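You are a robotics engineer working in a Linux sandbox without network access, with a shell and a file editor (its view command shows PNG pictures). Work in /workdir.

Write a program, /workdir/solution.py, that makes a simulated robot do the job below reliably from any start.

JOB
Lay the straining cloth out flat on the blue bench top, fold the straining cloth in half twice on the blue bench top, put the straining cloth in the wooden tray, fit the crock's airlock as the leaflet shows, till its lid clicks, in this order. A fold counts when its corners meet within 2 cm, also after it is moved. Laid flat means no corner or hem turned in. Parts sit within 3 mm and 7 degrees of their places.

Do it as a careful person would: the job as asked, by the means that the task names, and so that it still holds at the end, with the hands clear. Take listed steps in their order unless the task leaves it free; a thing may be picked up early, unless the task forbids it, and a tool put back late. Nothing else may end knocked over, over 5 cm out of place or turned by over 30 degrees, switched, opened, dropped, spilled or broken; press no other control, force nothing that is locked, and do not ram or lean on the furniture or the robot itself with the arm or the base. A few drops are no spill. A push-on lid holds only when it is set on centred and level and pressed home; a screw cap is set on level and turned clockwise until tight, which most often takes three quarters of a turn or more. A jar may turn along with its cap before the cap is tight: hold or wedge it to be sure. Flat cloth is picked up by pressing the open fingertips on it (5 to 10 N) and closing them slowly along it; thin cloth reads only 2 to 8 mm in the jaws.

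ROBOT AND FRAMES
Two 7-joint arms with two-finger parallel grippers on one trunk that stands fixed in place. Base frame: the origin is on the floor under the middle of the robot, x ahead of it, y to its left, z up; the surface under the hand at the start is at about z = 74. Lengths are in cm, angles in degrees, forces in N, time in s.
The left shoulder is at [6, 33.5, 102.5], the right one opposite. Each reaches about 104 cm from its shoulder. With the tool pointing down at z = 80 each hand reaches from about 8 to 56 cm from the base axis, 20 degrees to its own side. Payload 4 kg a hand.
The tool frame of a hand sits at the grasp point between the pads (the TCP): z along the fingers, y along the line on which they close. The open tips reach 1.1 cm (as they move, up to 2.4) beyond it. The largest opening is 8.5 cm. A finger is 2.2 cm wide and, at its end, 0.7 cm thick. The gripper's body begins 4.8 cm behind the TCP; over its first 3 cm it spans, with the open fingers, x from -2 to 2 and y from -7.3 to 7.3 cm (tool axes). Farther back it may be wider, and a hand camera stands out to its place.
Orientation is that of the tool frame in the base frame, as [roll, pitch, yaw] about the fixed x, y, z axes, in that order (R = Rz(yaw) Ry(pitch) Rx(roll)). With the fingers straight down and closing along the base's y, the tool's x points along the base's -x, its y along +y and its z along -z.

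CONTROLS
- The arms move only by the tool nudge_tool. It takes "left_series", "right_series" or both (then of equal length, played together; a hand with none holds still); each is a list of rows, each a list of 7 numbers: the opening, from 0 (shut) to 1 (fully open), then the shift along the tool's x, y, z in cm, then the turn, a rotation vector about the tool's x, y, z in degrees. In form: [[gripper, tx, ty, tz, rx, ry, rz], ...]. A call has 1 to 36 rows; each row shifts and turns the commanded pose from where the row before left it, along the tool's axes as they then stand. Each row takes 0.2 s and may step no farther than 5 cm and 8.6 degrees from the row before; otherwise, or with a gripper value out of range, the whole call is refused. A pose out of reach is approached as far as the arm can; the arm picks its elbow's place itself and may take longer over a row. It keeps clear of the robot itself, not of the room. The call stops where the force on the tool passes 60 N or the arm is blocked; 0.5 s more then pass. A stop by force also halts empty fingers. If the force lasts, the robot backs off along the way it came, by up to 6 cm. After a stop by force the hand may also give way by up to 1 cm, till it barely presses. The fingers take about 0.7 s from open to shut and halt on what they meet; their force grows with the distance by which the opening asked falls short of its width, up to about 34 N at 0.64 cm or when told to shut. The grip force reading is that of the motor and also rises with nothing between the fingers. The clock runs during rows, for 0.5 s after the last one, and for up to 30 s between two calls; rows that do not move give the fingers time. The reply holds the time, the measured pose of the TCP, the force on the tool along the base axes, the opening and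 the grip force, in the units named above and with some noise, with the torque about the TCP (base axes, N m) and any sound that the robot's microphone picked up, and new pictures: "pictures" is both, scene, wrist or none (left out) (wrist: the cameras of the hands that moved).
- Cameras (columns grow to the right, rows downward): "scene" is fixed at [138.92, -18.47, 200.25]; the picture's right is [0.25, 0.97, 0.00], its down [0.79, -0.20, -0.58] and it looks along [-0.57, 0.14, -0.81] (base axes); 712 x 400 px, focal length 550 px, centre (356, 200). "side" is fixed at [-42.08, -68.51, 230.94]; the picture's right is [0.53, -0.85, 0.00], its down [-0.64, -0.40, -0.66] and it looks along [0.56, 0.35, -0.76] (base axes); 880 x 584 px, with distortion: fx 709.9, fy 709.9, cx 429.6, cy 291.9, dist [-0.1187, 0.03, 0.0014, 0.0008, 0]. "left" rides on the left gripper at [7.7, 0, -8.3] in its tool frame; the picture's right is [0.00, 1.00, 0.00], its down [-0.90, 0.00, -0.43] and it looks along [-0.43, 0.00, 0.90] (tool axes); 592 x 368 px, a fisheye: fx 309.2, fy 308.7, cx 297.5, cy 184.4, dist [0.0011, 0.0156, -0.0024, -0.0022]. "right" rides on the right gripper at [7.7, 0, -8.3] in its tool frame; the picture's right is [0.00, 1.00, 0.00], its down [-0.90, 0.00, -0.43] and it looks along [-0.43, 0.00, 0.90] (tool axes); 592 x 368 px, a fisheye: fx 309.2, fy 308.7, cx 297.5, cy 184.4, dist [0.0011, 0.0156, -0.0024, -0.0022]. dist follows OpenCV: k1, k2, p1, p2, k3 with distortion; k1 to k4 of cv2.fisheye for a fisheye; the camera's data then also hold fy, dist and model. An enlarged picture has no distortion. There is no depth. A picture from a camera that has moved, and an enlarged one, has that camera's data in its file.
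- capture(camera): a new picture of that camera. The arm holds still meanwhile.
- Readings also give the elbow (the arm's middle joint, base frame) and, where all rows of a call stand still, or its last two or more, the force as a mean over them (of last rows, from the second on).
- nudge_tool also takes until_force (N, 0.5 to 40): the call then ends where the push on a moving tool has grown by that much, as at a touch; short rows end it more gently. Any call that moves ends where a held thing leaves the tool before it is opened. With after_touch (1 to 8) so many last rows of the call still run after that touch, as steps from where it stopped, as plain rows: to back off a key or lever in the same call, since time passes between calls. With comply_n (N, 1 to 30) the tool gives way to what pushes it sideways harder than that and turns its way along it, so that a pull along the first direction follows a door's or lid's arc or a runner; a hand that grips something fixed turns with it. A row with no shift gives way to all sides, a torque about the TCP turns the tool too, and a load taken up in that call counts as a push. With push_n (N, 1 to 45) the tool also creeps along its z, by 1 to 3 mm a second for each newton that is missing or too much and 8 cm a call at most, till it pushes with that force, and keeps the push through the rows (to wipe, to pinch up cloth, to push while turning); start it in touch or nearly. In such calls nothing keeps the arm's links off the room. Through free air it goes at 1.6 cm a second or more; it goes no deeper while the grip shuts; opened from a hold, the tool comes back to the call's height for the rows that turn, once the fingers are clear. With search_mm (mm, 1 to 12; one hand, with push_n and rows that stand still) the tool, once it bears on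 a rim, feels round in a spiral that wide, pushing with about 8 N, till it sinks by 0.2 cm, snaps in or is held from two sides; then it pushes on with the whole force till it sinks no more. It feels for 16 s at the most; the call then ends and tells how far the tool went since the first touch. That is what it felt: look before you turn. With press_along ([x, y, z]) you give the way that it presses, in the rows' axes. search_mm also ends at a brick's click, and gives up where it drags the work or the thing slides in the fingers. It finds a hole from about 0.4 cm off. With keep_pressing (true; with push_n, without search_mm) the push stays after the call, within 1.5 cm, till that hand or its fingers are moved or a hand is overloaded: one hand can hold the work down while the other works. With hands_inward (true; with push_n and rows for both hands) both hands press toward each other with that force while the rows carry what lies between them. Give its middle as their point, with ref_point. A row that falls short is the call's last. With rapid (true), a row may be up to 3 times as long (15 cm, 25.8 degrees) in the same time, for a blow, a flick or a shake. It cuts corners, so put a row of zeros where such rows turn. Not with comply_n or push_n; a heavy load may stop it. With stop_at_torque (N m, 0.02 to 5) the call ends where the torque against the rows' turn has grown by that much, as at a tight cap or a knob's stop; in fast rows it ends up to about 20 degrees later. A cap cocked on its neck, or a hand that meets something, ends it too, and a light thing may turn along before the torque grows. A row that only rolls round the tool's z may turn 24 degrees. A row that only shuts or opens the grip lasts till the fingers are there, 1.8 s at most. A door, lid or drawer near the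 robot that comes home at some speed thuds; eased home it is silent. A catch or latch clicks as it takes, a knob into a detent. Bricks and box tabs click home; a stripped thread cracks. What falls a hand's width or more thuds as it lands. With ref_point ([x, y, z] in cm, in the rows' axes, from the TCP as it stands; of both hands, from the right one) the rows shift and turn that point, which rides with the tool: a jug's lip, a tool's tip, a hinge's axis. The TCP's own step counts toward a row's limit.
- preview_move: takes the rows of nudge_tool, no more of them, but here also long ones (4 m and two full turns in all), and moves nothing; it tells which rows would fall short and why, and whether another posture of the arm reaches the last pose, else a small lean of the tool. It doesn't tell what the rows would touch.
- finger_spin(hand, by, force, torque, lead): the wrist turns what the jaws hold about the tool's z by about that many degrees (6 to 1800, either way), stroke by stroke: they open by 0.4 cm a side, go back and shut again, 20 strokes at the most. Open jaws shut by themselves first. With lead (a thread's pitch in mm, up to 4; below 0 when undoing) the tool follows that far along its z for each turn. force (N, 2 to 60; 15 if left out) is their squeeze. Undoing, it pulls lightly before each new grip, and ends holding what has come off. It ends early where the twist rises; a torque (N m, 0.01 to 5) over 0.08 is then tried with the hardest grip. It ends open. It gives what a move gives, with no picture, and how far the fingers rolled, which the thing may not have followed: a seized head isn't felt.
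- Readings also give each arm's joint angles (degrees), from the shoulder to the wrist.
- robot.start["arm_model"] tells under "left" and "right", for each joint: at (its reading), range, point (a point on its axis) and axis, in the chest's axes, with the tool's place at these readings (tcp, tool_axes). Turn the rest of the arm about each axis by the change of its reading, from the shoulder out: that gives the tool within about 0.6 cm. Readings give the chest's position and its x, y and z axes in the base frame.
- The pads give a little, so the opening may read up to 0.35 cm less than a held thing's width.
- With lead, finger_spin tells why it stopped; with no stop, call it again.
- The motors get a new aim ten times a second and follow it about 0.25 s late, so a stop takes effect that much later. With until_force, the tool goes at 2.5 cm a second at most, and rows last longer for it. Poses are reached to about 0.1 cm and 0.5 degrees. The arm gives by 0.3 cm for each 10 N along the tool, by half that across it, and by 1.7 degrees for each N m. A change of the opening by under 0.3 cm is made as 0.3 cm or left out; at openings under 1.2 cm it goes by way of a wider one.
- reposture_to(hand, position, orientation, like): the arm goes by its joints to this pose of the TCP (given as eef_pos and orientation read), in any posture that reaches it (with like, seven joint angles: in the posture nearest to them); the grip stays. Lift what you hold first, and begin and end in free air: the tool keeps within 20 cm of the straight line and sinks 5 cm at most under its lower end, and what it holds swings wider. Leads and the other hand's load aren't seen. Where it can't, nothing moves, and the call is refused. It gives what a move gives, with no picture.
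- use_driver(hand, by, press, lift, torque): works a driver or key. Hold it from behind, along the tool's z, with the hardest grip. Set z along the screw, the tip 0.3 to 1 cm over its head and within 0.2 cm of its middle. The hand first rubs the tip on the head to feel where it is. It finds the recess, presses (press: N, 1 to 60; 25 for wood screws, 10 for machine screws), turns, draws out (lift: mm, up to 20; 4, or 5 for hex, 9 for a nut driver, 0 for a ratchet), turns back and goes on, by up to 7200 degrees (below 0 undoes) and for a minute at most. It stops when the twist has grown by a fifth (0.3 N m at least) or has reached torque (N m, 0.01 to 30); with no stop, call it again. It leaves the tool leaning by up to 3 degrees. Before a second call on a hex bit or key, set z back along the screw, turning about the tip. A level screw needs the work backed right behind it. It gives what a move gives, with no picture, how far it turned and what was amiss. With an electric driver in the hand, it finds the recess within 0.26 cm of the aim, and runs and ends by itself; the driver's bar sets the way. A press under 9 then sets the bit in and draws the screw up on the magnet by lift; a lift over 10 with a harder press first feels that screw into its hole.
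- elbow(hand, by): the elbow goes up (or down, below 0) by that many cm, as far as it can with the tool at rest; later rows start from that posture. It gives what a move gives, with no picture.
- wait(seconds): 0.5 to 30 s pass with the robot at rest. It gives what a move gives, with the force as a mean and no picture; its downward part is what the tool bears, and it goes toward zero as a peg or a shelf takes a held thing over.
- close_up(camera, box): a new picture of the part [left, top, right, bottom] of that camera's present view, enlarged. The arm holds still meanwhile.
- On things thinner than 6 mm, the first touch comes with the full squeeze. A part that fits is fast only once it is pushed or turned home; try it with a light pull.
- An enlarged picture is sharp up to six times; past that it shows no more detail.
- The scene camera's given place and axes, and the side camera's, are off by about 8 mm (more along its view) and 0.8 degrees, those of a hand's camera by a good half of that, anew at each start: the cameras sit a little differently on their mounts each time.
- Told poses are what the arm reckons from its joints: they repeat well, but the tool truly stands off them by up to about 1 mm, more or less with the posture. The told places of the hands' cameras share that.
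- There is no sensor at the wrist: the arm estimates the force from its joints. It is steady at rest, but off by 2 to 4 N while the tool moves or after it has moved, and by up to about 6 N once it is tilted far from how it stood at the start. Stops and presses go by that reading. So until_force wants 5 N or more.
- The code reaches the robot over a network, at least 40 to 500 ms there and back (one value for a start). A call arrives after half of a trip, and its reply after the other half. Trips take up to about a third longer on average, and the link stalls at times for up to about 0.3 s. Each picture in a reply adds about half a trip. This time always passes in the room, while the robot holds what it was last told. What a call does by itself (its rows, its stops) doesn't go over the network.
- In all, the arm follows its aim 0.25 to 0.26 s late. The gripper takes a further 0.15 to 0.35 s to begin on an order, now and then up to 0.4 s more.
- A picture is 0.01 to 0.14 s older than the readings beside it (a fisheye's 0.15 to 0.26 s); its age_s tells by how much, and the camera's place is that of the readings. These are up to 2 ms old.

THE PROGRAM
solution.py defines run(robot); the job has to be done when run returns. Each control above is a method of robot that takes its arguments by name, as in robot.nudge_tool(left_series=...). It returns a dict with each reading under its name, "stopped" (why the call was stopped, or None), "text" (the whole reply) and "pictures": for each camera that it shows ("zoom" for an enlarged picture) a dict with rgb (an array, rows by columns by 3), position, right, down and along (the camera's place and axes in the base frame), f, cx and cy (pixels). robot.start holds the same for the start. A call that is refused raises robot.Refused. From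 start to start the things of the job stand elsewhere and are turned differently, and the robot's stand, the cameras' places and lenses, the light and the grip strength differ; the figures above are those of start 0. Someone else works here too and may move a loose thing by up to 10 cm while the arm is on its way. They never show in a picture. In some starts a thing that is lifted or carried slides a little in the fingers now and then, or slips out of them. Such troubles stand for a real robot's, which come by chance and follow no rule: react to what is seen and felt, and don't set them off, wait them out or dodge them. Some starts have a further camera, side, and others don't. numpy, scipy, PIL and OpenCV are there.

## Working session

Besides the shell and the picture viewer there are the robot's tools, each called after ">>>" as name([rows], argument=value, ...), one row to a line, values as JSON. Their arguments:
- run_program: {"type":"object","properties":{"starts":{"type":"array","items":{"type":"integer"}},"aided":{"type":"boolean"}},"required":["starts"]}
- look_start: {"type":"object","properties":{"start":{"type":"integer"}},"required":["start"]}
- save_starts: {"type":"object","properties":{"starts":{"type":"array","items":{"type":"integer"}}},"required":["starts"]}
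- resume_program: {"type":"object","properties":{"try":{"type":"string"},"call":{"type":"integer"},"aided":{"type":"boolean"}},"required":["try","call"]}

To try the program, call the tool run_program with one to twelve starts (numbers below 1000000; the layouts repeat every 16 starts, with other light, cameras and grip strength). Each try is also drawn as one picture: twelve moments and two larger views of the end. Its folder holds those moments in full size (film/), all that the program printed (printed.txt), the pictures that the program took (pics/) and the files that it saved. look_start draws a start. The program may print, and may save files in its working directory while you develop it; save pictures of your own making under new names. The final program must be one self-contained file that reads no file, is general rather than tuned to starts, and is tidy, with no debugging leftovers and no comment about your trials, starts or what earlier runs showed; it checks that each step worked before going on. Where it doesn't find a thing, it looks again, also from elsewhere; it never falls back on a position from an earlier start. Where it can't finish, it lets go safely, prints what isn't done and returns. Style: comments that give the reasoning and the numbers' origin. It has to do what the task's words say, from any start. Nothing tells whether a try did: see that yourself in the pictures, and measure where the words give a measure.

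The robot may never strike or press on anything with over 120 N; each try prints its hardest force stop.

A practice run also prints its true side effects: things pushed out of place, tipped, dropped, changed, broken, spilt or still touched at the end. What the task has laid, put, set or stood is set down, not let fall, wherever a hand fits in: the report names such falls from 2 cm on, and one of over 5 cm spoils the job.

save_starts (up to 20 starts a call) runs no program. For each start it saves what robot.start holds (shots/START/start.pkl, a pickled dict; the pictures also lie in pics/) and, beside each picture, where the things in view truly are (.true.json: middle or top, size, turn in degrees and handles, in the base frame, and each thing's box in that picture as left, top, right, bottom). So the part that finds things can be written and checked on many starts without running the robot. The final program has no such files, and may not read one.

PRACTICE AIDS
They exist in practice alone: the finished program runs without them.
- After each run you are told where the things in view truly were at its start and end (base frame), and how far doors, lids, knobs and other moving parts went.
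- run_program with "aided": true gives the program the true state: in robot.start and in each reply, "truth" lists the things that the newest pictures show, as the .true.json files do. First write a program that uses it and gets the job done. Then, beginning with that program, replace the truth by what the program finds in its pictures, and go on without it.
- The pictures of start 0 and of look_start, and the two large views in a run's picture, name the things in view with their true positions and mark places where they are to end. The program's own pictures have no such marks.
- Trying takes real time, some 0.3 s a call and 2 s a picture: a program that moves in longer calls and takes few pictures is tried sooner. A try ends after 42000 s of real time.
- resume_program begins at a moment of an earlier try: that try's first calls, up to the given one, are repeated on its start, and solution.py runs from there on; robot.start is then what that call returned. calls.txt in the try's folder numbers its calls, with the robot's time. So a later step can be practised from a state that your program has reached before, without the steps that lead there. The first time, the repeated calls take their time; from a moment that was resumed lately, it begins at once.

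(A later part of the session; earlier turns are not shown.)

View /workdir/v/cm.png

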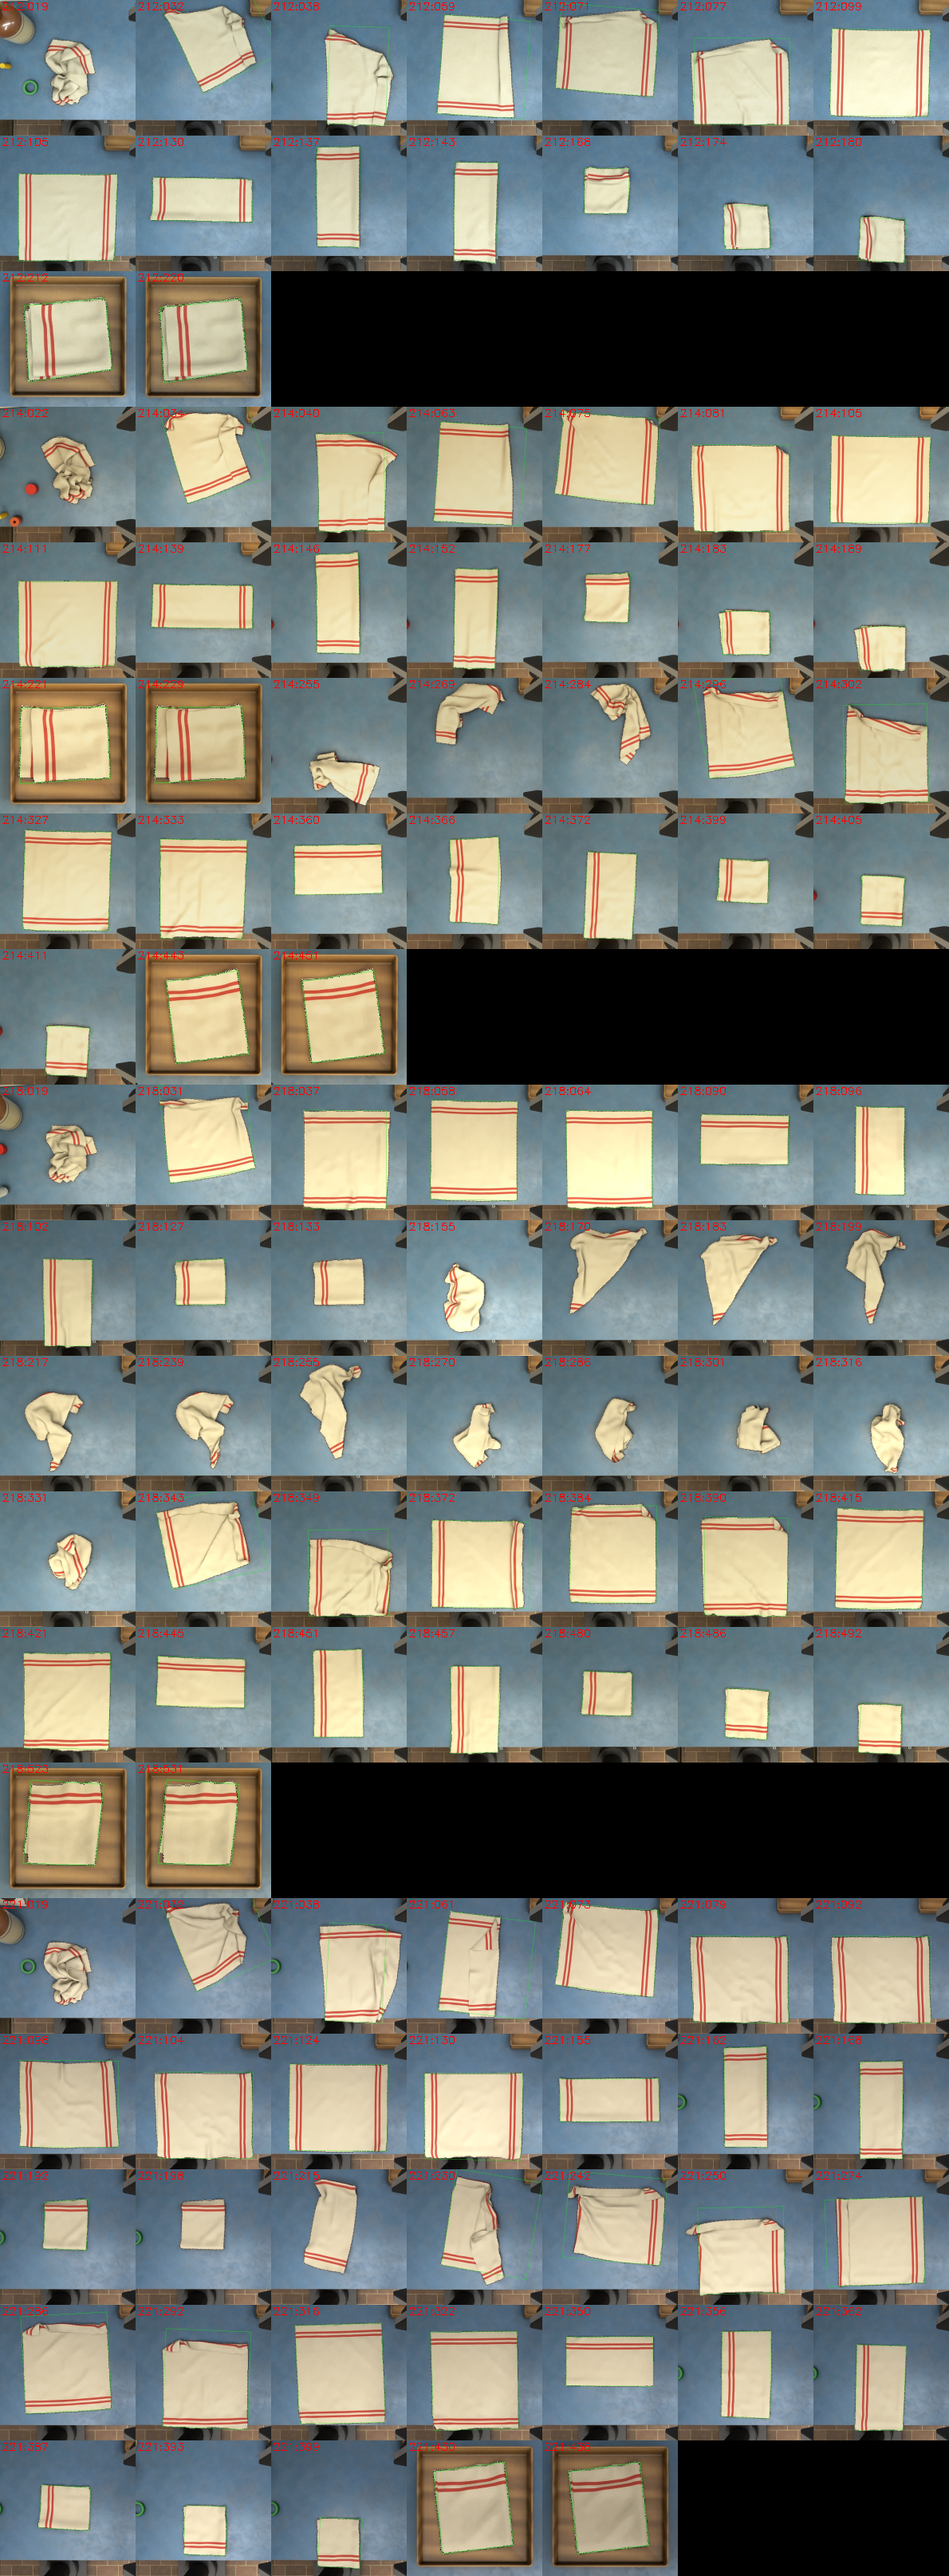

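```bash
cd /workdir; cat dev/r0.py; cat t40.py; sed -n '/^class Eyes/,/^class Plan/p' src/c_see.py | head -70; grep -n -E 'SEEN|FAR|MISSES|#1(4[3-9]|5[0-9]|6[0-9]) ' runs/032_start212/log.txt | sed -n '/#143/,$p' | head -36 | cut -c1-250; head -5 runs/032_start212/calls.txt; sed -n 150,158p runs/032_start212/calls.txt | cut -c1-150
```

```text
def _site(robot):
    site = Site(robot); site.bench = Bench(42.040362, -68.000145, 57.599855)
    site.tray = Tray(np.array([96.0, -55.2]), 0.0, np.array([26.7, 25.7]))
    site.things = {k: np.array(v) for k, v in {'crock': [69.05, 12.24], 'ring': [67.75, 36.01], 'lid': [62.75, 27.09], 'block': [50.55, 35.92], 'bung': [49.95, 48.84], 'cup': [50.16, 23.96], 'float': [67.91, 42.22]}.items()}
    site.cloth_y = -25.6
    return site
def _eyes(s, arms): s.arms = arms; s.error = {hand: np.zeros(6) for hand in HANDS}; s.plain = {hand: [] for hand in HANDS}
Eyes.__init__ = _eyes
def peek(tag):
    _P.capture(camera='scene'); print('PEEK', tag, _cloth())
FOLDED = Outline(np.array([[58.1, -8.3], [58.0, -43.0], [77.4, -42.8], [77.5, -8.4]]), 0.0, np.array([19.5, 34.4]), None, np.zeros(4), 0)
import re,sys,ast,glob,numpy as np
f=sorted(glob.glob('runs/*_start14/log.txt'))[-1] if len(sys.argv)<2 else 'runs/%s_start14/log.txt'%sys.argv[1]; print(f)
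for l in open(f):
    m=re.search(r'TRUE (\[\[.*?\]\])',l)
    if m:
        C=np.array(ast.literal_eval(m.group(1))); u=C[3,:2]-C[2,:2]; u/=np.linalg.norm(u); v=np.array([u[1],-u[0]])
        print('   top-bottom (fwd, left, up): L %.1f %.1f %.1f  R %.1f %.1f %.1f  len %.1f ang %.0f'%(*[x for a,b in((0,3),(1,2)) for x in ((C[a]-C[b])[:2]@v,(C[a]-C[b])[:2]@u,(C[a]-C[b])[2])],np.linalg.norm(C[3]-C[2]),np.degrees(np.arctan2(*u[::-1]))))
    else: print(re.sub(r' J\[.*?\]','',l.rstrip())[:200])
class Eyes:
    """The two hand cameras."""

    def __init__(self, arms):
        self.arms = arms
        self.error = {hand: np.zeros(6) for hand in HANDS}
        # Whole pictures with the fingers wide open.
        self.plain = {hand: [Picture(arms.robot.start['pictures'][hand], arms.pose(hand))] for hand in HANDS}

    def viewpoint(self, hand, position, azimuth=0.0, lean=CAMERA_TILT):
        """The waypoint that puts the camera at position. Where it stays short of that, it leans toward there."""
        R = downward(azimuth, lean)
        camera = eased(hand, Way(position - R @ CAMERA, R)).p + R @ CAMERA
        short = (position - camera)[:2] @ heading(azimuth)
        R = downward(azimuth, lean + math.degrees(math.atan2(short, camera[2] - TOP)))
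        return eased(hand, Way(camera - R @ CAMERA, R, OPEN))

    def aim(self, ways):
        """Go up, over to the waypoints, and let the arms come to rest: a picture is up to 0.26 s old."""
        arms = self.arms
        for last_go in (False, True):
            try:
                arms.go({hand: [arms.raised(hand, 100), way, Way()] for hand, way in ways.items()})
                if last_go or not any(map(arms.flipped, ways)):
                    return
            except Trouble:
                if last_go:
                    raise
            arms.rest(list(ways))

    def whole(self, hand):
        data = self.arms.robot.capture(camera=hand)['pictures'][hand]
        picture = Picture(data, self.arms.pose(hand), self.error[hand])
        if picture.pose.gap > OPEN - 0.1:
            self.plain[hand].append(picture)
        return picture

    def calibrate(self, hand):
        """Returns the pictures taken so far, corrected. In their mean the background fades and the fingers stay."""
        last, mean = self.plain[hand][-1], np.mean([each.rgb for each in self.plain[hand]], 0)
        self.error[hand] = mount_error(dict(last.data, rgb=mean), last.pose)
        self.plain[hand] = [Picture(each.data, each.pose, self.error[hand]) for each in self.plain[hand]]
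        return self.plain[hand][1:]

    def enlarged(self, hand, centre, half):
        """An enlarged picture of the level square around centre."""
        pose, earlier = self.arms.pose(hand), self.plain[hand][0]
        square = np.asarray(centre) + np.c_[grid(half, half), np.zeros(9)]
        pixels = earlier.project(earlier.pose.p + (square - pose.p) @ pose.R @ earlier.pose.R.T)
        size = np.array(earlier.rgb.shape[1::-1])
        low = np.clip(pixels.min(0), 0, size - 40)
        box = np.r_[low, np.clip(pixels.max(0), low + 40, size)].astype(int)
        reply = self.arms.robot.close_up(camera=hand, box=box.tolist())
        return Picture(reply['pictures']['zoom'], pose, self.error[hand])

176:  #143 close_up enlarged<see_cloth<see
177:SEEN open 0.50 angle -1.5 size [39.  17.2] gaps [0.  0.1 0.1 0.3] sides [-0.7  0.8  0.  -0.3] spill 0.9 corners [[35.8, -5.5], [34.6, -22.0], [74.4, -23.1], [74.5, -5.9]] 
179:  #144 t350.7 take_corners<fold<fold_twice | l p[58.3, 7.6, 100.7] F[1, 0, 1] g6.47/0 J[17, 36, 21, 81, -57, 76, 21] | r p[58.1, -35.2, 100.7] F[1, -1, 1] g6.47/0 J[-16, 41, 15, 70, -46, 95, 36]
180:  #145 t351.7 lift_elbow<take_corners<fold | l p[58.3, 7.6, 100.7] F[1, 0, 1] g6.47/0 J[17, 36, 21, 81, -57, 76, 21] | left hand out of reach, approached as far as the arm can: row 1
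181:  #146 t353.6 take_corners<fold<fold_twice | l p[55.3, -1.8, 97.0] F[2, 2, 0] g6.47/0 J[15, 42, 10, 94, -80, 71, 42] | r p[55.1, -25.7, 97.0] F[1, -1, 2] g6.47/0 J[-19, 45, 7, 87, -59, 90, 49]
182:  #147 t355.4 take_corners<fold<fold_twice | l p[46.3, -1.7, 93.8] F[2, -1, 0] g6.47/0 J[13, 41, 6, 114, -90, 71, 64] | r p[46.1, -25.8, 93.8] F[-1, 0, 0] g6.47/0 J[-24, 45, 7, 105, -57, 88, 66]
183:  #148 t357.4 take_corners<fold<fold_twice | l p[38.4, -2.2, 88.8] F[2, 0, 2] g6.47/0 J[15, 46, 5, 127, -97, 71, 82] | r p[38.2, -25.3, 88.8] F[0, -2, 1] g6.47/0 J[-28, 48, 7, 118, -54, 81, 81]
184:  #149 t359.0 take_corners<fold<fold_twice | l p[34.9, -2.8, 82.8] F[3, 0, 1] g6.47/0 J[16, 56, 4, 130, -101, 72, 96] | r p[34.7, -24.8, 82.8] F[0, -1, 0] g6.47/0 J[-28, 56, 7, 121, -54, 75, 92]
185:  #150 t361.1 take_corners<fold<fold_twice | l p[34.9, -2.7, 74.5] F[2, 0, 1] g6.47/0 J[16, 74, 1, 133, -119, 80, 114] | r p[34.6, -24.8, 74.4] F[0, -2, 2] g6.47/0 J[-34, 71, 6, 123, -66, 67, 106]
186:  #151 t362.0 take_corners<fold<fold_twice | l p[34.8, -2.7, 74.5] F[2, 0, 1] g6.47/0 J[16, 74, 1, 133, -119, 80, 114] | r p[34.6, -24.8, 74.4] F[0, -2, 2] g6.47/0 J[-34, 71, 6, 123, -66, 67, 106]
187:  #152 t362.9 take_corners<fold<fold_twice | l p[34.4, -2.8, 74.5] F[4, 1, 0] g6.47/0 J[17, 74, 0, 134, -121, 81, 115] | r p[34.5, -24.5, 74.5] F[1, -2, 2] g6.47/0 J[-34, 71, 6, 124, -67, 66, 107]
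188:  #153 t367.9 take_corners<fold<fold_twice | l p[35.4, -6.0, 75.3] F[2, -4, 2] g0.26/12 J[20, 72, -2, 131, -124, 79, 111] | r p[35.5, -21.3, 75.3] F[0, 1, 1] g0.33/6 J[-31, 70, 2, 126, -71, 64, 107]
189:  #154 t370.2 squeeze<take_corners<fold | l p[35.4, -5.8, 75.3] F[2, -2, 2] g0.23/30 J[20, 72, -2, 131, -124, 79, 111] | r p[35.5, -21.4, 75.4] F[2, 0, 4] g0.26/29 J[-32, 70, 2, 126, -71, 65, 107]
190:  #155 t371.7 fold<fold_twice<put_cloth_away | l p[33.1, -6.1, 76.2] F[3, 0, 0] g0.23/30 J[21, 70, -2, 133, -122, 78, 112] | r p[33.1, -21.1, 76.1] F[1, -1, 1] g0.23/29 J[-31, 68, 3, 128, -68, 64, 108]
191:  #156 t373.4 fold<fold_twice<put_cloth_away | l p[35.0, -6.2, 80.4] F[3, 0, 0] g0.23/29 J[16, 62, -6, 132, -117, 69, 81] | r p[34.9, -21.2, 80.1] F[1, 0, 0] g0.23/29 J[-26, 61, 8, 127, -66, 71, 76]
192:  #157 t375.9 fold<fold_twice<put_cloth_away | l p[38.6, -6.3, 86.5] F[2, 0, 0] g0.23/29 J[10, 51, -11, 127, -108, 59, 41] | r p[38.4, -21.4, 85.9] F[1, -1, 2] g0.23/29 J[-20, 52, 11, 123, -64, 79, 39]
193:  #158 t377.6 fold<fold_twice<put_cloth_away | l p[45.2, -6.6, 91.3] F[2, 0, -1] g0.23/30 J[6, 46, -13, 114, -93, 56, -5] | r p[44.7, -21.6, 90.5] F[0, 0, 1] g0.23/30 J[-14, 47, 14, 112, -64, 87, 0]
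194:  #159 t379.3 fold<fold_twice<put_cloth_away | l p[51.7, -7.0, 93.4] F[1, -3, 0] g0.23/30 J[10, 45, -8, 99, -79, 56, -52] | r p[50.9, -21.8, 92.5] F[1, 2, 1] g0.23/30 J[-7, 46, 20, 99, -65, 90, -37]
195:  #160 t382.1 fold<fold_twice<put_cloth_away | l p[64.0, -7.9, 84.6] F[1, -4, 1] g0.26/29 J[20, 61, 7, 65, -65, 63, -125] | r p[62.6, -21.9, 84.2] F[2, 2, -1] g0.23/29 J[2, 60, 27, 74, -67, 87, -100]
196:  #161 capture whole<fold<fold_twice
197:FAR left [72.51 -6.9 ] was [74.51 -5.9 ] no truth
198:  #162 t384.5 fold<fold_twice<put_cloth_away | l p[70.6, -9.6, 78.5] F[-1, -4, 1] g0.26/29 J[24, 72, 14, 43, -59, 64, -146] | r p[69.2, -22.9, 79.0] F[-1, 3, 1] g0.23/29 J[3, 70, 31, 53, -66, 88, -123]
199:  #163 t387.7 let_go_of_faces<fold<fold_twice | r p[69.2, -26.5, 83.2] F[0, -2, 1] g3.43/0 J[0, 67, 32, 50, -64, 93, -124]
200:  #164 t391.0 let_go_of_faces<fold<fold_twice | l p[70.7, -5.9, 82.5] F[2, 1, 0] g1.95/0 J[21, 67, 14, 48, -58, 66, -144]
201:  #165 t393.1 let_go_of_faces<fold<fold_twice | l p[70.6, -3.8, 92.5] F[1, 1, 1] g1.95/0 J[20, 60, 16, 45, -55, 74, -151] | r p[69.2, -28.4, 93.2] F[-1, -2, 1] g3.43/0 J[-3, 62, 33, 43, -63, 102, -131]
202:  #166 t399.0 rest<let_go_of_faces<fold | l p[48.9, 31.1, 101.8] F[-1, -1, 1] g8.51/0 J[6, 18, 5, 90, -2, 72, 0] | r p[48.9, -31.0, 101.9] F[1, 0, 0] g8.51/0 J[18, 18, 21, 90, -7, 72, 4]
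203:  #167 t402.3 see_cloth<see<fold | l p[48.9, 31.0, 101.9] F[-1, 0, 1] g8.51/0 J[6, 18, 5, 90, -2, 72, -1] | r p[56.1, -31.6, 115.1] F[0, -1, -1] g8.51/0 J[-12, 28, 3, 55, -27, 102, 100]
204:  #168 close_up enlarged<see_cloth<see
205:SEEN open 0.24 angle -1.0 size [19.5 17.2] gaps [0.3 0.2 0.2 0.3] sides [-0.1 -1.5  0.6 -1.3] spill 0.7 corners [[54.1, -6.1], [54.1, -23.2], [72.1, -24.0], [72.3, -6.2]] 
207:MISSES [ 0.59 -1.98 -1.66] [0.78]
208:  #169 t409.4 slide<quarter_turn<put_in_tray | l p[68.8, -9.9, 79.9] F[0, 0, 0] g1.52/0 J[27, 67, -10, 41, -3, 59, 18] | r p[57.8, -20.1, 79.5] F[-1, -1, 1] g1.49/0 J[25, 43, 23, 98, -36, 38, -26]
214:SEEN open 0.24 angle 1.0 size [17.2 18.3] gaps [0.7 0.4 1.  0.2] sides [0. 0. 0. 0.] spill 0.0 corners [[40.0, -5.2], [40.3, -23.5], [57.5, -23.2], [57.2, -4.9]] 
222:SEEN open 0.23 angle -3.0 size [17.2  18.32] gaps [1.1 0.3 1.2 0.2] sides [ 0. -0.  0.  0.] spill 0.0 corners [[35.6, -4.8], [34.7, -23.1], [51.9, -24.0], [52.8, -5.7]] 
259:SEEN open 0.26 angle 6.0 size [17.2 19.5] gaps [0.3 0.1 0.4 1.2] sides [ 0.4 -0.4 -0.3  0.9] spill 0.8 corners [[57.8, -3.2], [60.9, -22.8], [77.6, -21.2], [75.9, -2.1]] 
270:SEEN open 0.25 angle 6.0 size [17.2 19.5] gaps [0.3 0.2 0.4 0.9] sides [ 0.4 -0.4 -0.3  0.5] spill 0.5 corners [[57.8, -3.2], [60.9, -22.8], [77.7, -21.2], [75.5, -2.2]] 
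1 3.3 s nudge_tool
2 3.5 s capture
3 3.8 s capture
4 7.2 s nudge_tool
5 7.4 s capture
150 361.1 s nudge_tool
151 362.0 s nudge_tool
152 362.9 s nudge_tool
153 367.9 s nudge_tool
154 370.2 s nudge_tool
155 371.7 s nudge_tool
156 373.4 s nudge_tool
157 375.9 s nudge_tool
158 377.6 s nudge_tool
```

```bash
cd /workdir && ls && wc -l src/* && cat mk.sh && ls runs | tail -15
```

```text
__pycache__
chk.py
cm.py
dev
dv.py
e1.py
e2.py
e22.py
e22b.py
e3.py
e31.py
e32.py
e33.py
e4.py
e40.py
e41.py
e42.py
e50.py
ed.py
ikfit.py
kin.py
lg.sh
log.txt
mk.sh
mock.py
mock2.py
mont.py
pics
r.sh
rr.sh
runs
shots
show.py
sl.py
solution.py
solution_022.py
solution_029.py
src
src_015
src_016
src_017
src_018
src_020
src_021
src_022
src_029
src_031
src_032
st.py
start0
sum7.py
t1.py
t10.py
t11.py
t12.py
t13.py
t14.py
t15.py
t16.py
t17.py
t18.py
t19.py
t2.py
t20.py
t21.py
t22.py
t23.py
t24.py
t25.py
t26.py
t27.py
t28.py
t29.py
t3.py
t30.py
t31.py
t32.py
t33.py
t34.py
t35.py
t36.py
t37.py
t38.py
t39.py
t4.py
t40.py
t41.py
t42.py
t43.py
t44.py
t45.py
t46.py
t47.py
t48.py
t49.py
t5.py
t50.py
t51.py
t52.py
t53.py
t6.py
t7.py
t8.py
t9.py
v
   233 src/a_geom.py
   165 src/b_arms.py
   197 src/c_see.py
   144 src/d_find.py
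    44 src/e_circle.py
   145 src/f_cloth_see.py
   151 src/g_site.py
   606 src/h_cloth.py
   406 src/i_airlock.py
    47 src/j_run.py
  2138 total
#!/bin/bash
# mk.sh dev [extra.py] | final
cd /workdir
if [ "$1" = final ]; then cat src/*.py | grep -v '#DEV$' > solution.py; else cat src/*.py dev/wrap.py $2 > solution.py; fi
python3 -m py_compile solution.py && wc -l solution.py; awk 'length>120{print FILENAME": "FNR}' src/*.py
031_start125
031_start126
031_start127
032_start208
032_start209
032_start210
032_start212
032_start214
032_start215
032_start216
032_start217
032_start218
032_start221
032_start222
032_start223
```

```bash
cd /workdir && cat src/i_airlock.py
```

```text
# ---------------------------------------------------------------------------------------------- the airlock

# In the leaflet's order. Sizes as measured in the pictures: edges are the circles that show (radius, depth under
# the top), and with less support than sure they are something else's. grip is how far under the top the fingertips
# go. A part's foot meets its seat at the height entry. From there it is lowered by sink, has found the hole if it
# goes by engaged, and is pushed until its top is at home. Fingertips that press it are straddle apart.
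Part = namedtuple('Part', 'edges sure height grip seat entry sink engaged home push straddle')
NECK = Part([(1.89, 0), (1.465, 0)], 0.6, *[None] * 6, NECK_TOP, 0, None)
RING = Part([(2.8, 0), (2.1, 0), (2.8, 1.0)], 0.56, 1.1, 1.0, NECK, NECK_TOP, 2.3, 1.6, 87.9, 0, None)
BUNG = Part([(1.8, 0), (0.51, 0.08), (1.8, 1.2)], 0.7, 2.8, 1.25, NECK, NECK_TOP, 1.7, 0.3, 90.4, 30, 1.6)
CUP = Part([(1.69, 0), (1.39, 0), (1.69, 4.2)], 0.58, 6.4, 3.0, BUNG, 90.4, 2.3, 1.2, 94.6, 28, 2.4)
FLOAT = Part([(0.945, 0), (0.945, 4.0)], 0.62, 4.0, 1.2, CUP, 95.2, 2.9, 2.0, 95.6, 0, None)
LID = Part([(2.09, 0), (2.09, 2.2)], 0.6, 2.2, 1.8, CUP, 94.6, 0.75, 0.2, 96.2, 40, 0)
PARTS = {'ring': RING, 'bung': BUNG, 'cup': CUP, 'float': FLOAT, 'lid': LID}

WAISTS = {'bung': (1.2, 1.45), 'cup': (4.2, 0.55)}      # how far under the top they narrow, and to what radius
UNDERSIDES = {'bung': (1.3, 1.4, 1.5), 'float': (0.6, 0.68), 'lid': (1.65, 1.72, 1.8)}      # radii that show there

AZIMUTHS = range(-105, 106, 15)         # what the last joint allows all over the bench
BOUNCE = 16                             # how far a part may bounce and roll if it falls from the crock's height

# A part in the left hand: the middle of its top and its axis in the tool frame, and the tool's axes for fitting it.
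Hold = namedtuple('Hold', 'top axis R')


def width_of(part):
    return 2 * part.edges[0][0]


def gripping(part, top, R):
    """The waypoint that has an upright part in the middle of the pads, 1.3 cm behind their tips."""
    way = above(top[:2] + 1.3 * R[:2, 2], top[2] - part.grip - TOP, R, width_of(part))
    return way._replace(gap=width_of(part) + 1.6)


def lying(plan, name):
    """The middle of a part on its side and the way from its foot to its top, by matching its shadow picture.

    Of the float and the lid, which end is which doesn't show.
    """
    part, own = PARTS[name], coloured_like(plan, name)
    if part is CUP:
        own &= ~coloured_like(plan, 'float')
    wide, narrow = WAISTS.get(name, (part.height, 0))
    size = 5 * plan.density
    offsets, best = np.stack(np.mgrid[-size:size + 1, -size:size + 1], -1) / plan.density, None
    for angle in range(0, 360, 4):
        along, aside = np.moveaxis(spun(offsets, -angle), -1, 0)
        radius = np.where(along > part.height / 2 - wide, width_of(part) / 2, narrow)
        shape = (abs(along) < part.height / 2) & (abs(aside) < radius)
        score = cv2.filter2D(own * np.float32(2) - 1, -1, np.float32(shape / shape.sum()),
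                             borderType=cv2.BORDER_CONSTANT)
        if best is None or score.max() > best[0]:
            best = (score.max(), plan.points.reshape(-1, 2)[score.argmax()], heading(angle))
    return (np.r_[best[1], plan.z], np.r_[best[2], 0]) if best[0] > 0.5 else None


def upside_down(picture, centre, name):
    """Whether the circle shows that only the part's underside has."""
    support = max((find_round(picture, centre, [(radius, 0)], 0.15).support for radius in UNDERSIDES.get(name, [])),
                  default=0)
    print('UNDER', name, support)  #DEV
    return support > 0.55


class Airlock:
    """The left hand fits the parts one by one, looking at part and seat in the same picture pose."""

    def __init__(self, site):
        self.site, self.arms, self.eyes = site, site.arms, site.eyes
        self.fitted, self.taken_from, self.picture = [], None, None

    def go(self, ways, step=4.8, within=0.6):
        self.arms.go({'left': ways}, step, within)

    def play(self, ways, step=4.8, **options):
        return self.arms.play({'left': ways}, step, **options)

    def over(self, way, z):
        """The waypoint straight over this one, leaning away from the shoulder if arm or wrist need it."""
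        tip = np.r_[(way.p + TIP * way.R[:, 2])[:2], z]
        R, axis = within_reach('left', tip, way.R), np.cross(tip - shoulder('left'), UP)
        return min((tip_at(tip, turned(axis, lean) @ R, way.gap) for lean in (0, 10, 20, 30)),
                   key=lambda each: cramp('left', each) + 3 * strain('left', each))

    def locate(self, guess, edges, reach, rise=0.0, **how):
        """A round top near guess. Its height is taken as guessed, unless its size in the picture says otherwise."""
        self.picture = self.eyes.enlarged('left', guess, edges[0][0] + reach + 0.6 * (edges[-1][1] + rise) + 0.5)
        circle = find_round(self.picture, guess, edges, reach, **how)
        if rise:
            free = find_round(self.picture, guess, edges, reach, rise, **how)
            if abs(free.centre[2] - guess[2]) > 0.3 and free.support > circle.support + 0.05:
                circle = free
        note_round(guess, circle, free if rise else None)  #DEV
        return circle

    def others(self, name):
        """Posts round all things but this one, and round the airlock as high as it gets."""
        things = self.site.things
        return posts_of({other: xy for other, xy in things.items() if other != name}) + [
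            (*things['crock'], 2.1, LID.home)]

    def awkwardness(self, way, name):
        """Rises where the arm is strained or the hand comes within 1.5 cm of a thing, the wall or the leaflet."""
        bench, (centres, radii) = self.site.bench, hand_balls(way)
        x, y, z = centres.T
        room = (np.minimum(bench.left + 2 - y, bench.edge + LEAFLET - x + (z - TOP) / 2) - radii).min()
        if way.p[2] < NECK_TOP:
            beside = [(*self.site.tray.centre, 0.7 * TRAY_SIDE, TRAY_TOP), (*self.arms.p['right'][:2], 12, 140)]
            room = min(room, clearance(way, self.others(name) + beside))
        return 3 * strain('left', way) + 0.15 * cramp('left', way) + 2 * max(0, 1.5 - room)

    def exposure(self, xy):
        """Rises where a part that slips could go over the bench's edge."""
        return 0.2 * max(0, self.site.bench.edge + BOUNCE - xy[0])

    def fitting_axes(self, name, lean):
        """Cost and tool axes of the best way to come at the crock with the fingers leaning so."""
        part, options = PARTS[name], []
        top = np.r_[self.site.things['crock'], part.entry + part.height + 2]
        for azimuth in AZIMUTHS:
            way = gripping(part, top, downward(azimuth, lean))
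            look = self.looking(part, Hold(way.R.T @ (top - way.p), None, way.R))
            options.append((self.awkwardness(way, name) + self.awkwardness(look, name) + 0.004 * abs(azimuth), way.R))
        return min(options, key=lambda option: option[0])

    def come_over(self, way):
        here = Way(self.arms.p['left'], self.arms.R['left'])
        self.go([self.arms.raised('left', 84), self.over(here, 99) if here.p[2] < 101 else None, self.over(way, 99)])
        self.arms.lift_elbow('left', 40)
        self.go([way._replace(p=way.p + 9 * UP), Way()])

    def low_way(self, name, way):
        """Cost and waypoints of carrying a part straight to over way, just high enough for the things between."""
        arms = self.arms
        turns = np.linspace(arms.turn['left'], swing_and_roll('left', way.R), 12)
        path = [Way(p, from_swing_and_roll('left', turn), width_of(PARTS[name]))
                for p, turn in zip(np.linspace(arms.p['left'], way.p, 12), turns)]
        tips = [(each.p + TIP * each.R[:, 2])[:2] for each in path]
        # A part reaches 4.5 cm from the fingertips at most. Higher than 12 cm, the way over the crock is as good.
        tallest = max((top for *xy, radius, top in self.others(name) if distance(tips, xy).min() < radius + 4.5),
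                      default=TOP)
        cost, rise = min(((max(self.awkwardness(each._replace(p=each.p + rise * UP), name) for each in path)
                           + 0.05 * rise, rise) for rise in np.arange(tallest - TOP + 3, 12, 3)), default=(99, 0))
        return cost, [arms.shifted('left', rise * UP), Way(way.p + rise * UP, way.R)]

    def reach_standing(self, name):
        """Come over a part and look. Returns the grip's waypoint and the hold, if the part stands on one end."""
        part, options = PARTS[name], []
        top = np.r_[self.site.things[name], TOP + part.height]
        for lean in range(0, 41, 5):
            cost, fitting = self.fitting_axes(name, lean)
            for azimuth in AZIMUTHS:
                way = gripping(part, top, downward(azimuth, lean))
                options.append((cost + self.awkwardness(way, name) + 3 * strain('left', way._replace(p=way.p + 9 * UP))
                                + 0.03 * abs(lean - 10) + 0.003 * angle_between(way.R, fitting), way, fitting))
        _, way, fitting = min(options, key=lambda option: option[0])
        self.come_over(way)
        circle = self.locate(top, part.edges, 1.6)
        if circle.support < part.sure:
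            return None
        way = gripping(part, circle.centre, way.R)
        return way, Hold(way.R.T @ (circle.centre - way.p), way.R.T @ UP, fitting)

    def find_lying(self, name):
        middle = np.r_[self.site.things[name], TOP + width_of(PARTS[name]) / 2]
        self.eyes.aim({'left': self.eyes.viewpoint('left', np.r_[middle[:2] - (2, 0), 104])})
        found = lying(Plan(self.eyes.enlarged('left', middle, 8), middle, 8, middle[2]), name)
        if found is None:
            raise Trouble('the %s is not where it was seen' % name)
        return found

    def lying_cup_grip(self, middle, axis):
        """Fingers that lean toward a lying cup's stem can stand it up over the crock. Returns cost, grip and hold."""
        top, options = middle + axis * CUP.height / 2, []
        for lean in range(20, 51, 5):
            cost, fitting = self.fitting_axes('cup', 90 - lean)
            R = downward(angle_of(axis), -lean)
            way = Way(top - 1.8 * axis - 0.1 * UP - 1.6 * R[:, 2], R, width_of(CUP) + 1.6)
            cost += self.awkwardness(way, 'cup') + 0.02 * abs(lean - 40) + max(0, abs(angle_of(axis)) - 105)
            options.append((cost, way, Hold(R.T @ (top - way.p), R.T @ axis, fitting)))
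        return min(options, key=lambda option: option[0])

    def easy_place(self, name, lean, azimuths=AZIMUTHS):
        """The free spot, and the azimuth, at which the hand is most at ease with the fingers leaning so."""
        (edge, _, left), posts = self.site.bench, self.others(name)
        spots = [xy for xy in grid(15, 5) + (edge + 22, left - 48)
                 if min(distance(xy, post[:2]) - post[2] for post in posts) > 5.5]
        return min(((xy, azimuth) for xy in spots for azimuth in azimuths),
                   key=lambda place: self.exposure(place[0]) + 0.005 * abs(place[1]) + sum(
                       self.awkwardness(above(place[0], 0.3, downward(place[1], each), 5), name) for each in (0, lean)))

    def shift_part(self, name, middle, axis, R0, xy, R1):
        """Take a part across its body with the tool's axes R0, set it down at xy with R1. Returns middle and axis."""
        part, new_axis = PARTS[name], R1 @ R0.T @ axis
        new_middle = np.r_[xy, TOP + (part.height if abs(new_axis[2]) > 0.5 else width_of(part)) / 2]
        ends = ((middle, R0), (new_middle, R1))
        # The fingertips go as far past the middle as the bench lets them, before and after.
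        beyond = min(1, *((place[2] - TOP - 0.25 - FINGER_HALF * abs(R[2, 0])) / -R[2, 2] for place, R in ends))
        take, put = (Way(place + (beyond - tip_length(width_of(part))) * R[:, 2], R, width_of(part) + 1.6)
                     for place, R in ends)
        self.come_over(take)
        self.grip(name, take)
        cost, ways = self.low_way(name, put)
        if cost < 1.5 + max(self.awkwardness(way, name) for way in (take, put)):
            self.go(ways, 3.5)
        else:
            self.come_over(put._replace(gap=None))
        self.go([Way(put.p + 0.7 * UP)], 2.5, 0.3)
        self.play([Way(put.p - 0.1 * UP)], 0.25, until_force=6)
        self.taken_from = None
        self.play([Way(gap=put.gap), Way(), self.arms.shifted('left', 4 * UP)], 1.5)
        self.site.things[name] = xy
        return new_middle, new_axis

    def put_right(self, name, middle, axis):
        """Take a fallen part from above to where there is room, and there turn it up by a quarter.

        The cup stands badly on its stem, so it is only laid ready for the fingers. Returns the new axis.
        """
        firsts = AZIMUTHS if axis[2] < -0.5 else [a for a in (angle_of(axis), angle_of(-axis)) if abs(a) <= 105]
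        first, lean = min(((first, lean) for first in firsts for lean in (0, -15, 15, 30)), key=lambda how: (
            self.awkwardness(above(middle[:2], 0.3, downward(*how), 5), name) + 0.02 * abs(how[1])))
        leans = (-40, 50) if heading(first) @ axis[:2] > 0 else (50, -40)       # toward the foot, in both cases
        if name == 'cup' and leans[0] > 0:
            xy, azimuth = self.easy_place(name, 0, (-105, 105))
        else:
            xy, azimuth = self.easy_place(name, leans[0])
        middle, axis = self.shift_part(name, middle, axis, downward(first, lean), xy, downward(azimuth, lean))
        if name != 'cup':
            if abs(axis[2]) < 0.5:                      # it may have rolled
                middle, seen = self.find_lying(name)
                axis = seen * np.sign(seen @ axis)
                azimuth += wrap(angle_of(axis) - azimuth, 180)
            xy, second = self.easy_place(name, leans[1])
            axis = self.shift_part(name, middle, axis, downward(azimuth, leans[0]), xy, downward(second, leans[1]))[1]
        self.arms.rest(['left'])
        return axis

    def reach(self, name, may_have_fallen):
        """Returns the grip's waypoint and the hold. A part that has fallen over is first put right."""
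        laid = UP
        for _ in range(6 if name in self.site.things else 0):
            found = laid[2] > 0.5 and self.reach_standing(name)
            if found:
                middle, axis = found[0].p + found[0].R @ found[1].top, -UP
                if not (may_have_fallen and upside_down(self.picture, middle, name)):
                    return found
                middle[2] -= PARTS[name].height / 2
            else:
                middle, axis = self.find_lying(name)
                if name == 'cup':
                    cost, way, hold = self.lying_cup_grip(middle, axis)
                    if cost < 4:
                        self.come_over(way)
                        return way, hold
                elif axis @ laid < -0.5:
                    axis = -axis
            laid, may_have_fallen = self.put_right(name, middle, axis), True
        raise Trouble('the %s is not to be had' % name)

    def holds(self, part):
        """The pads and the rubber give, so a grip reads up to 0.45 cm under the part's width."""
        return -0.6 < self.arms.gap('left') - width_of(part) < 0.3 and self.arms.opening['left'] < width_of(part)

    def grip(self, name, way):
        part = PARTS[name]
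        self.go([way._replace(p=way.p + (part.grip + 1) * UP)], 2.5, 0.3)
        if not self.play([way], 0.5, until_force=12):
            self.play([Way(gap=width_of(part) + 0.5), Way(gap=width_of(part) - 0.8), Way(rows=2)])
        if not self.holds(part):
            raise Trouble('the fingers missed the %s' % name)
        self.taken_from = way

    def pick(self, name, may_have_fallen):
        way, hold = self.reach(name, may_have_fallen)
        self.grip(name, way)
        shift = way.R.T @ (way.p - self.arms.pose('left').p)
        return hold._replace(top=(hold.top + shift) * (1, 0, 1))    # the jaws centre it

    def looking(self, part, hold):
        """The pose with the part 2.5 cm higher than its seat and so far back that it doesn't hide it."""
        camera, top = hold.R @ CAMERA, hold.R @ hold.top
        ahead = unit(np.cross(UP, hold.R[:, 1]))
        rim = top + ahead * width_of(part) / 2 - camera
        shadow = (rim * (1 + (part.height + 2.5) / -rim[2]) + camera - top) @ ahead
        back = max(5, shadow + 2.5)
        return Way(np.r_[self.site.things['crock'], part.entry + part.height + 2.5] - ahead * back - top, hold.R)

    def lift(self, name, look):
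        """Up beside the crock's top. From near the bench's edge the part goes inward first, if the way is free."""
        arms = self.arms
        xy, here = arms.tip('left')[:2], Way(arms.p['left'], arms.R['left'])
        options = [(self.exposure(xy) + self.awkwardness(here, name), [Way(here.p + 3 * UP, here.R)])]
        for aside in (-8, -4, 0, 4, 8) if self.exposure(xy) else ():
            inward = np.array([self.site.bench.edge + BOUNCE - xy[0], aside, 0])
            cost, ways = self.low_way(name, here._replace(p=here.p + inward))
            options.append((cost + 0.03 * np.linalg.norm(inward), ways))
        ways = min(options, key=lambda option: option[0])[1]
        print('LIFT', name, round(xy[0] - self.site.bench.edge, 1), (ways[-1].p - here.p).round(1))  #DEV
        self.go(ways + [self.over(ways[-1], look.p[2] - 1), look._replace(p=look.p + 1.5 * UP)], 3.5)
        arms.lift_elbow('left', 40)

    def sight(self, name, hold):
        """Returns the hold as the camera sees it, and the middle of the seat."""
        part = PARTS[name]
        for _ in range(2):
            self.go([self.looking(part, hold), Way()], 3.5, 0.4)
            if not self.holds(part):
                raise Trouble('the %s slipped out' % name)
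            p, R = self.arms.pose('left')[:2]
            edges = np.array(part.edges) * (0.97 if part is BUNG else 1, 1)         # rubber shrinks in the grip
            held = self.locate(p + R @ hold.top, edges, 0.8, 1.2, axis=R @ hold.axis, tilt=9 * (part is CUP),
                               squeezed=R[:, 1] * (part is BUNG))
            if held.support > part.sure - 0.13:         # the fingers hide some of it
                tilted = held.axis @ R @ hold.axis < math.cos(math.radians(1.5))    # less is the picture's noise
                hold = hold._replace(top=R.T @ (held.centre - p), axis=R.T @ held.axis if tilted else hold.axis)
            seat = self.locate(np.r_[self.site.things['crock'], part.seat.home], part.seat.edges, 1.5)
            if seat.support > part.seat.sure:
                self.site.things['crock'] = seat.centre[:2]
                return hold, seat.centre[:2]
            self.site.see_things(self.fitted + [name], None)
        raise Trouble('the seat of the %s is not to be seen' % name)

    def insert(self, name, hold):
        """Lower the part until it touches. If that is on the rim, look again and try a little to the side."""
        part, arms = PARTS[name], self.arms
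        for aside in ((0, 0), (0, 0), (0.15, 0), (-0.15, 0), (0, 0.15), (0, -0.15)):
            hold, seat = self.sight(name, hold)
            R = Rot.align_vectors([UP], [hold.R @ hold.axis])[0].as_matrix() @ hold.R
            foot = hold.top - part.height * hold.axis

            def foot_now():
                p, axes = arms.pose('left')[:2]
                return p + axes @ foot

            self.go([Way(np.r_[seat, part.entry + z] - R @ foot, R) for z in (2.5, 0.7)] + [Way()], 2, 0.3)
            error = np.r_[seat + aside, part.entry + 0.7] - foot_now()      # the arm's own, about 1 mm
            self.play([arms.shifted('left', error - UP * z) for z in (0, 0.7 + part.sink)], 0.25, until_force=6)
            print('sunk', name, np.round(part.entry - foot_now()[2], 2), np.round(error, 2))  #DEV
            if not self.holds(part):
                raise Trouble('the %s slipped out' % name)
            if part.entry - foot_now()[2] > part.engaged:
                return hold
            self.play([Way(np.r_[arms.p['left'][:2], self.looking(part, hold).p[2]])], 1.5)
        raise Trouble('the %s does not go in' % name)

    def push(self, force):
        """Push straight down and ease off. Returns whether something clicked."""
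        self.play([Way(rows=10)], push_n=force, press_along=(-self.arms.R['left'][2]).tolist())
        heard = any(sound in self.arms.last['text'] for sound in ('snap', 'click'))
        self.play([Way(self.arms.pose('left').p)])
        return heard

    def seat_home(self, name, hold):
        """Push the part home, let go and look. What still stands proud is pressed with the fingertips."""
        part, arms = PARTS[name], self.arms
        clicked = part.push and self.push(part.push)
        self.taken_from = None
        self.play([Way(gap=width_of(part) + 1.3), Way(), arms.shifted('left', 2 * UP - 2 * arms.R['left'][:, 2])], 1.5)
        for attempt in range(3):
            look = self.looking(part, hold)
            self.go([arms.raised('left', look.p[2]), look._replace(gap=width_of(part) + 2), Way()], 3)
            xy = self.site.things['crock']
            top = self.locate(np.r_[xy, part.home], [edge for edge in part.edges if edge[1] < 3], 0.8, 1.5)
            if top.support < part.sure:
                raise Trouble('the %s is not on the crock' % name)
            if top.centre[2] < part.home + 0.3 and (clicked or attempt or part is not LID):
                return
            if part.push:
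                R = within_reach('left', top.centre, downward(angle_of(np.cross(UP, hold.R[:, 1])), 10))
                self.go([touching(top.centre[:2], top.centre[2] - TOP + z, R, part.straddle) for z in (5, 1.2)], 3, 0.3)
                clicked = self.push(40)
                self.play([arms.shifted('left', 4 * UP)])
        raise Trouble('the %s is not home' % name)

    def put_back(self, part):
        """Set a part that is still in the hand down where it was, and open."""
        arms, way = self.arms, self.taken_from
        if way and self.holds(part):
            self.play([arms.raised('left', 106), self.over(way, 102)._replace(gap=None), Way(way.p + 2 * UP, way.R)], 3)
            self.play([Way(way.p)], 0.5, until_force=8)
        self.taken_from = None
        self.play([Way(gap=width_of(part) + 1.6), Way(), arms.shifted('left', 5 * UP)], 2)

    def fit(self, name):
        part, arms = PARTS[name], self.arms
        for attempt in range(6):
            try:
                if arms.flipped('left'):
                    self.play([arms.raised('left', 108)])       # well over the airlock, as the hand may sink
                    arms.rest(['left'])
                if attempt or not self.fitted:
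                    self.site.see_things(self.fitted)
                hold = self.pick(name, attempt > 0)
                self.lift(name, self.looking(part, hold))
                self.seat_home(name, self.insert(name, hold))
                self.fitted.append(name)
                self.site.things.pop(name, None)
                return
            except Trouble as trouble:
                print('Fitting the airlock:', trouble)
                self.put_back(part)
        raise Trouble('the %s could not be fitted' % name)
```

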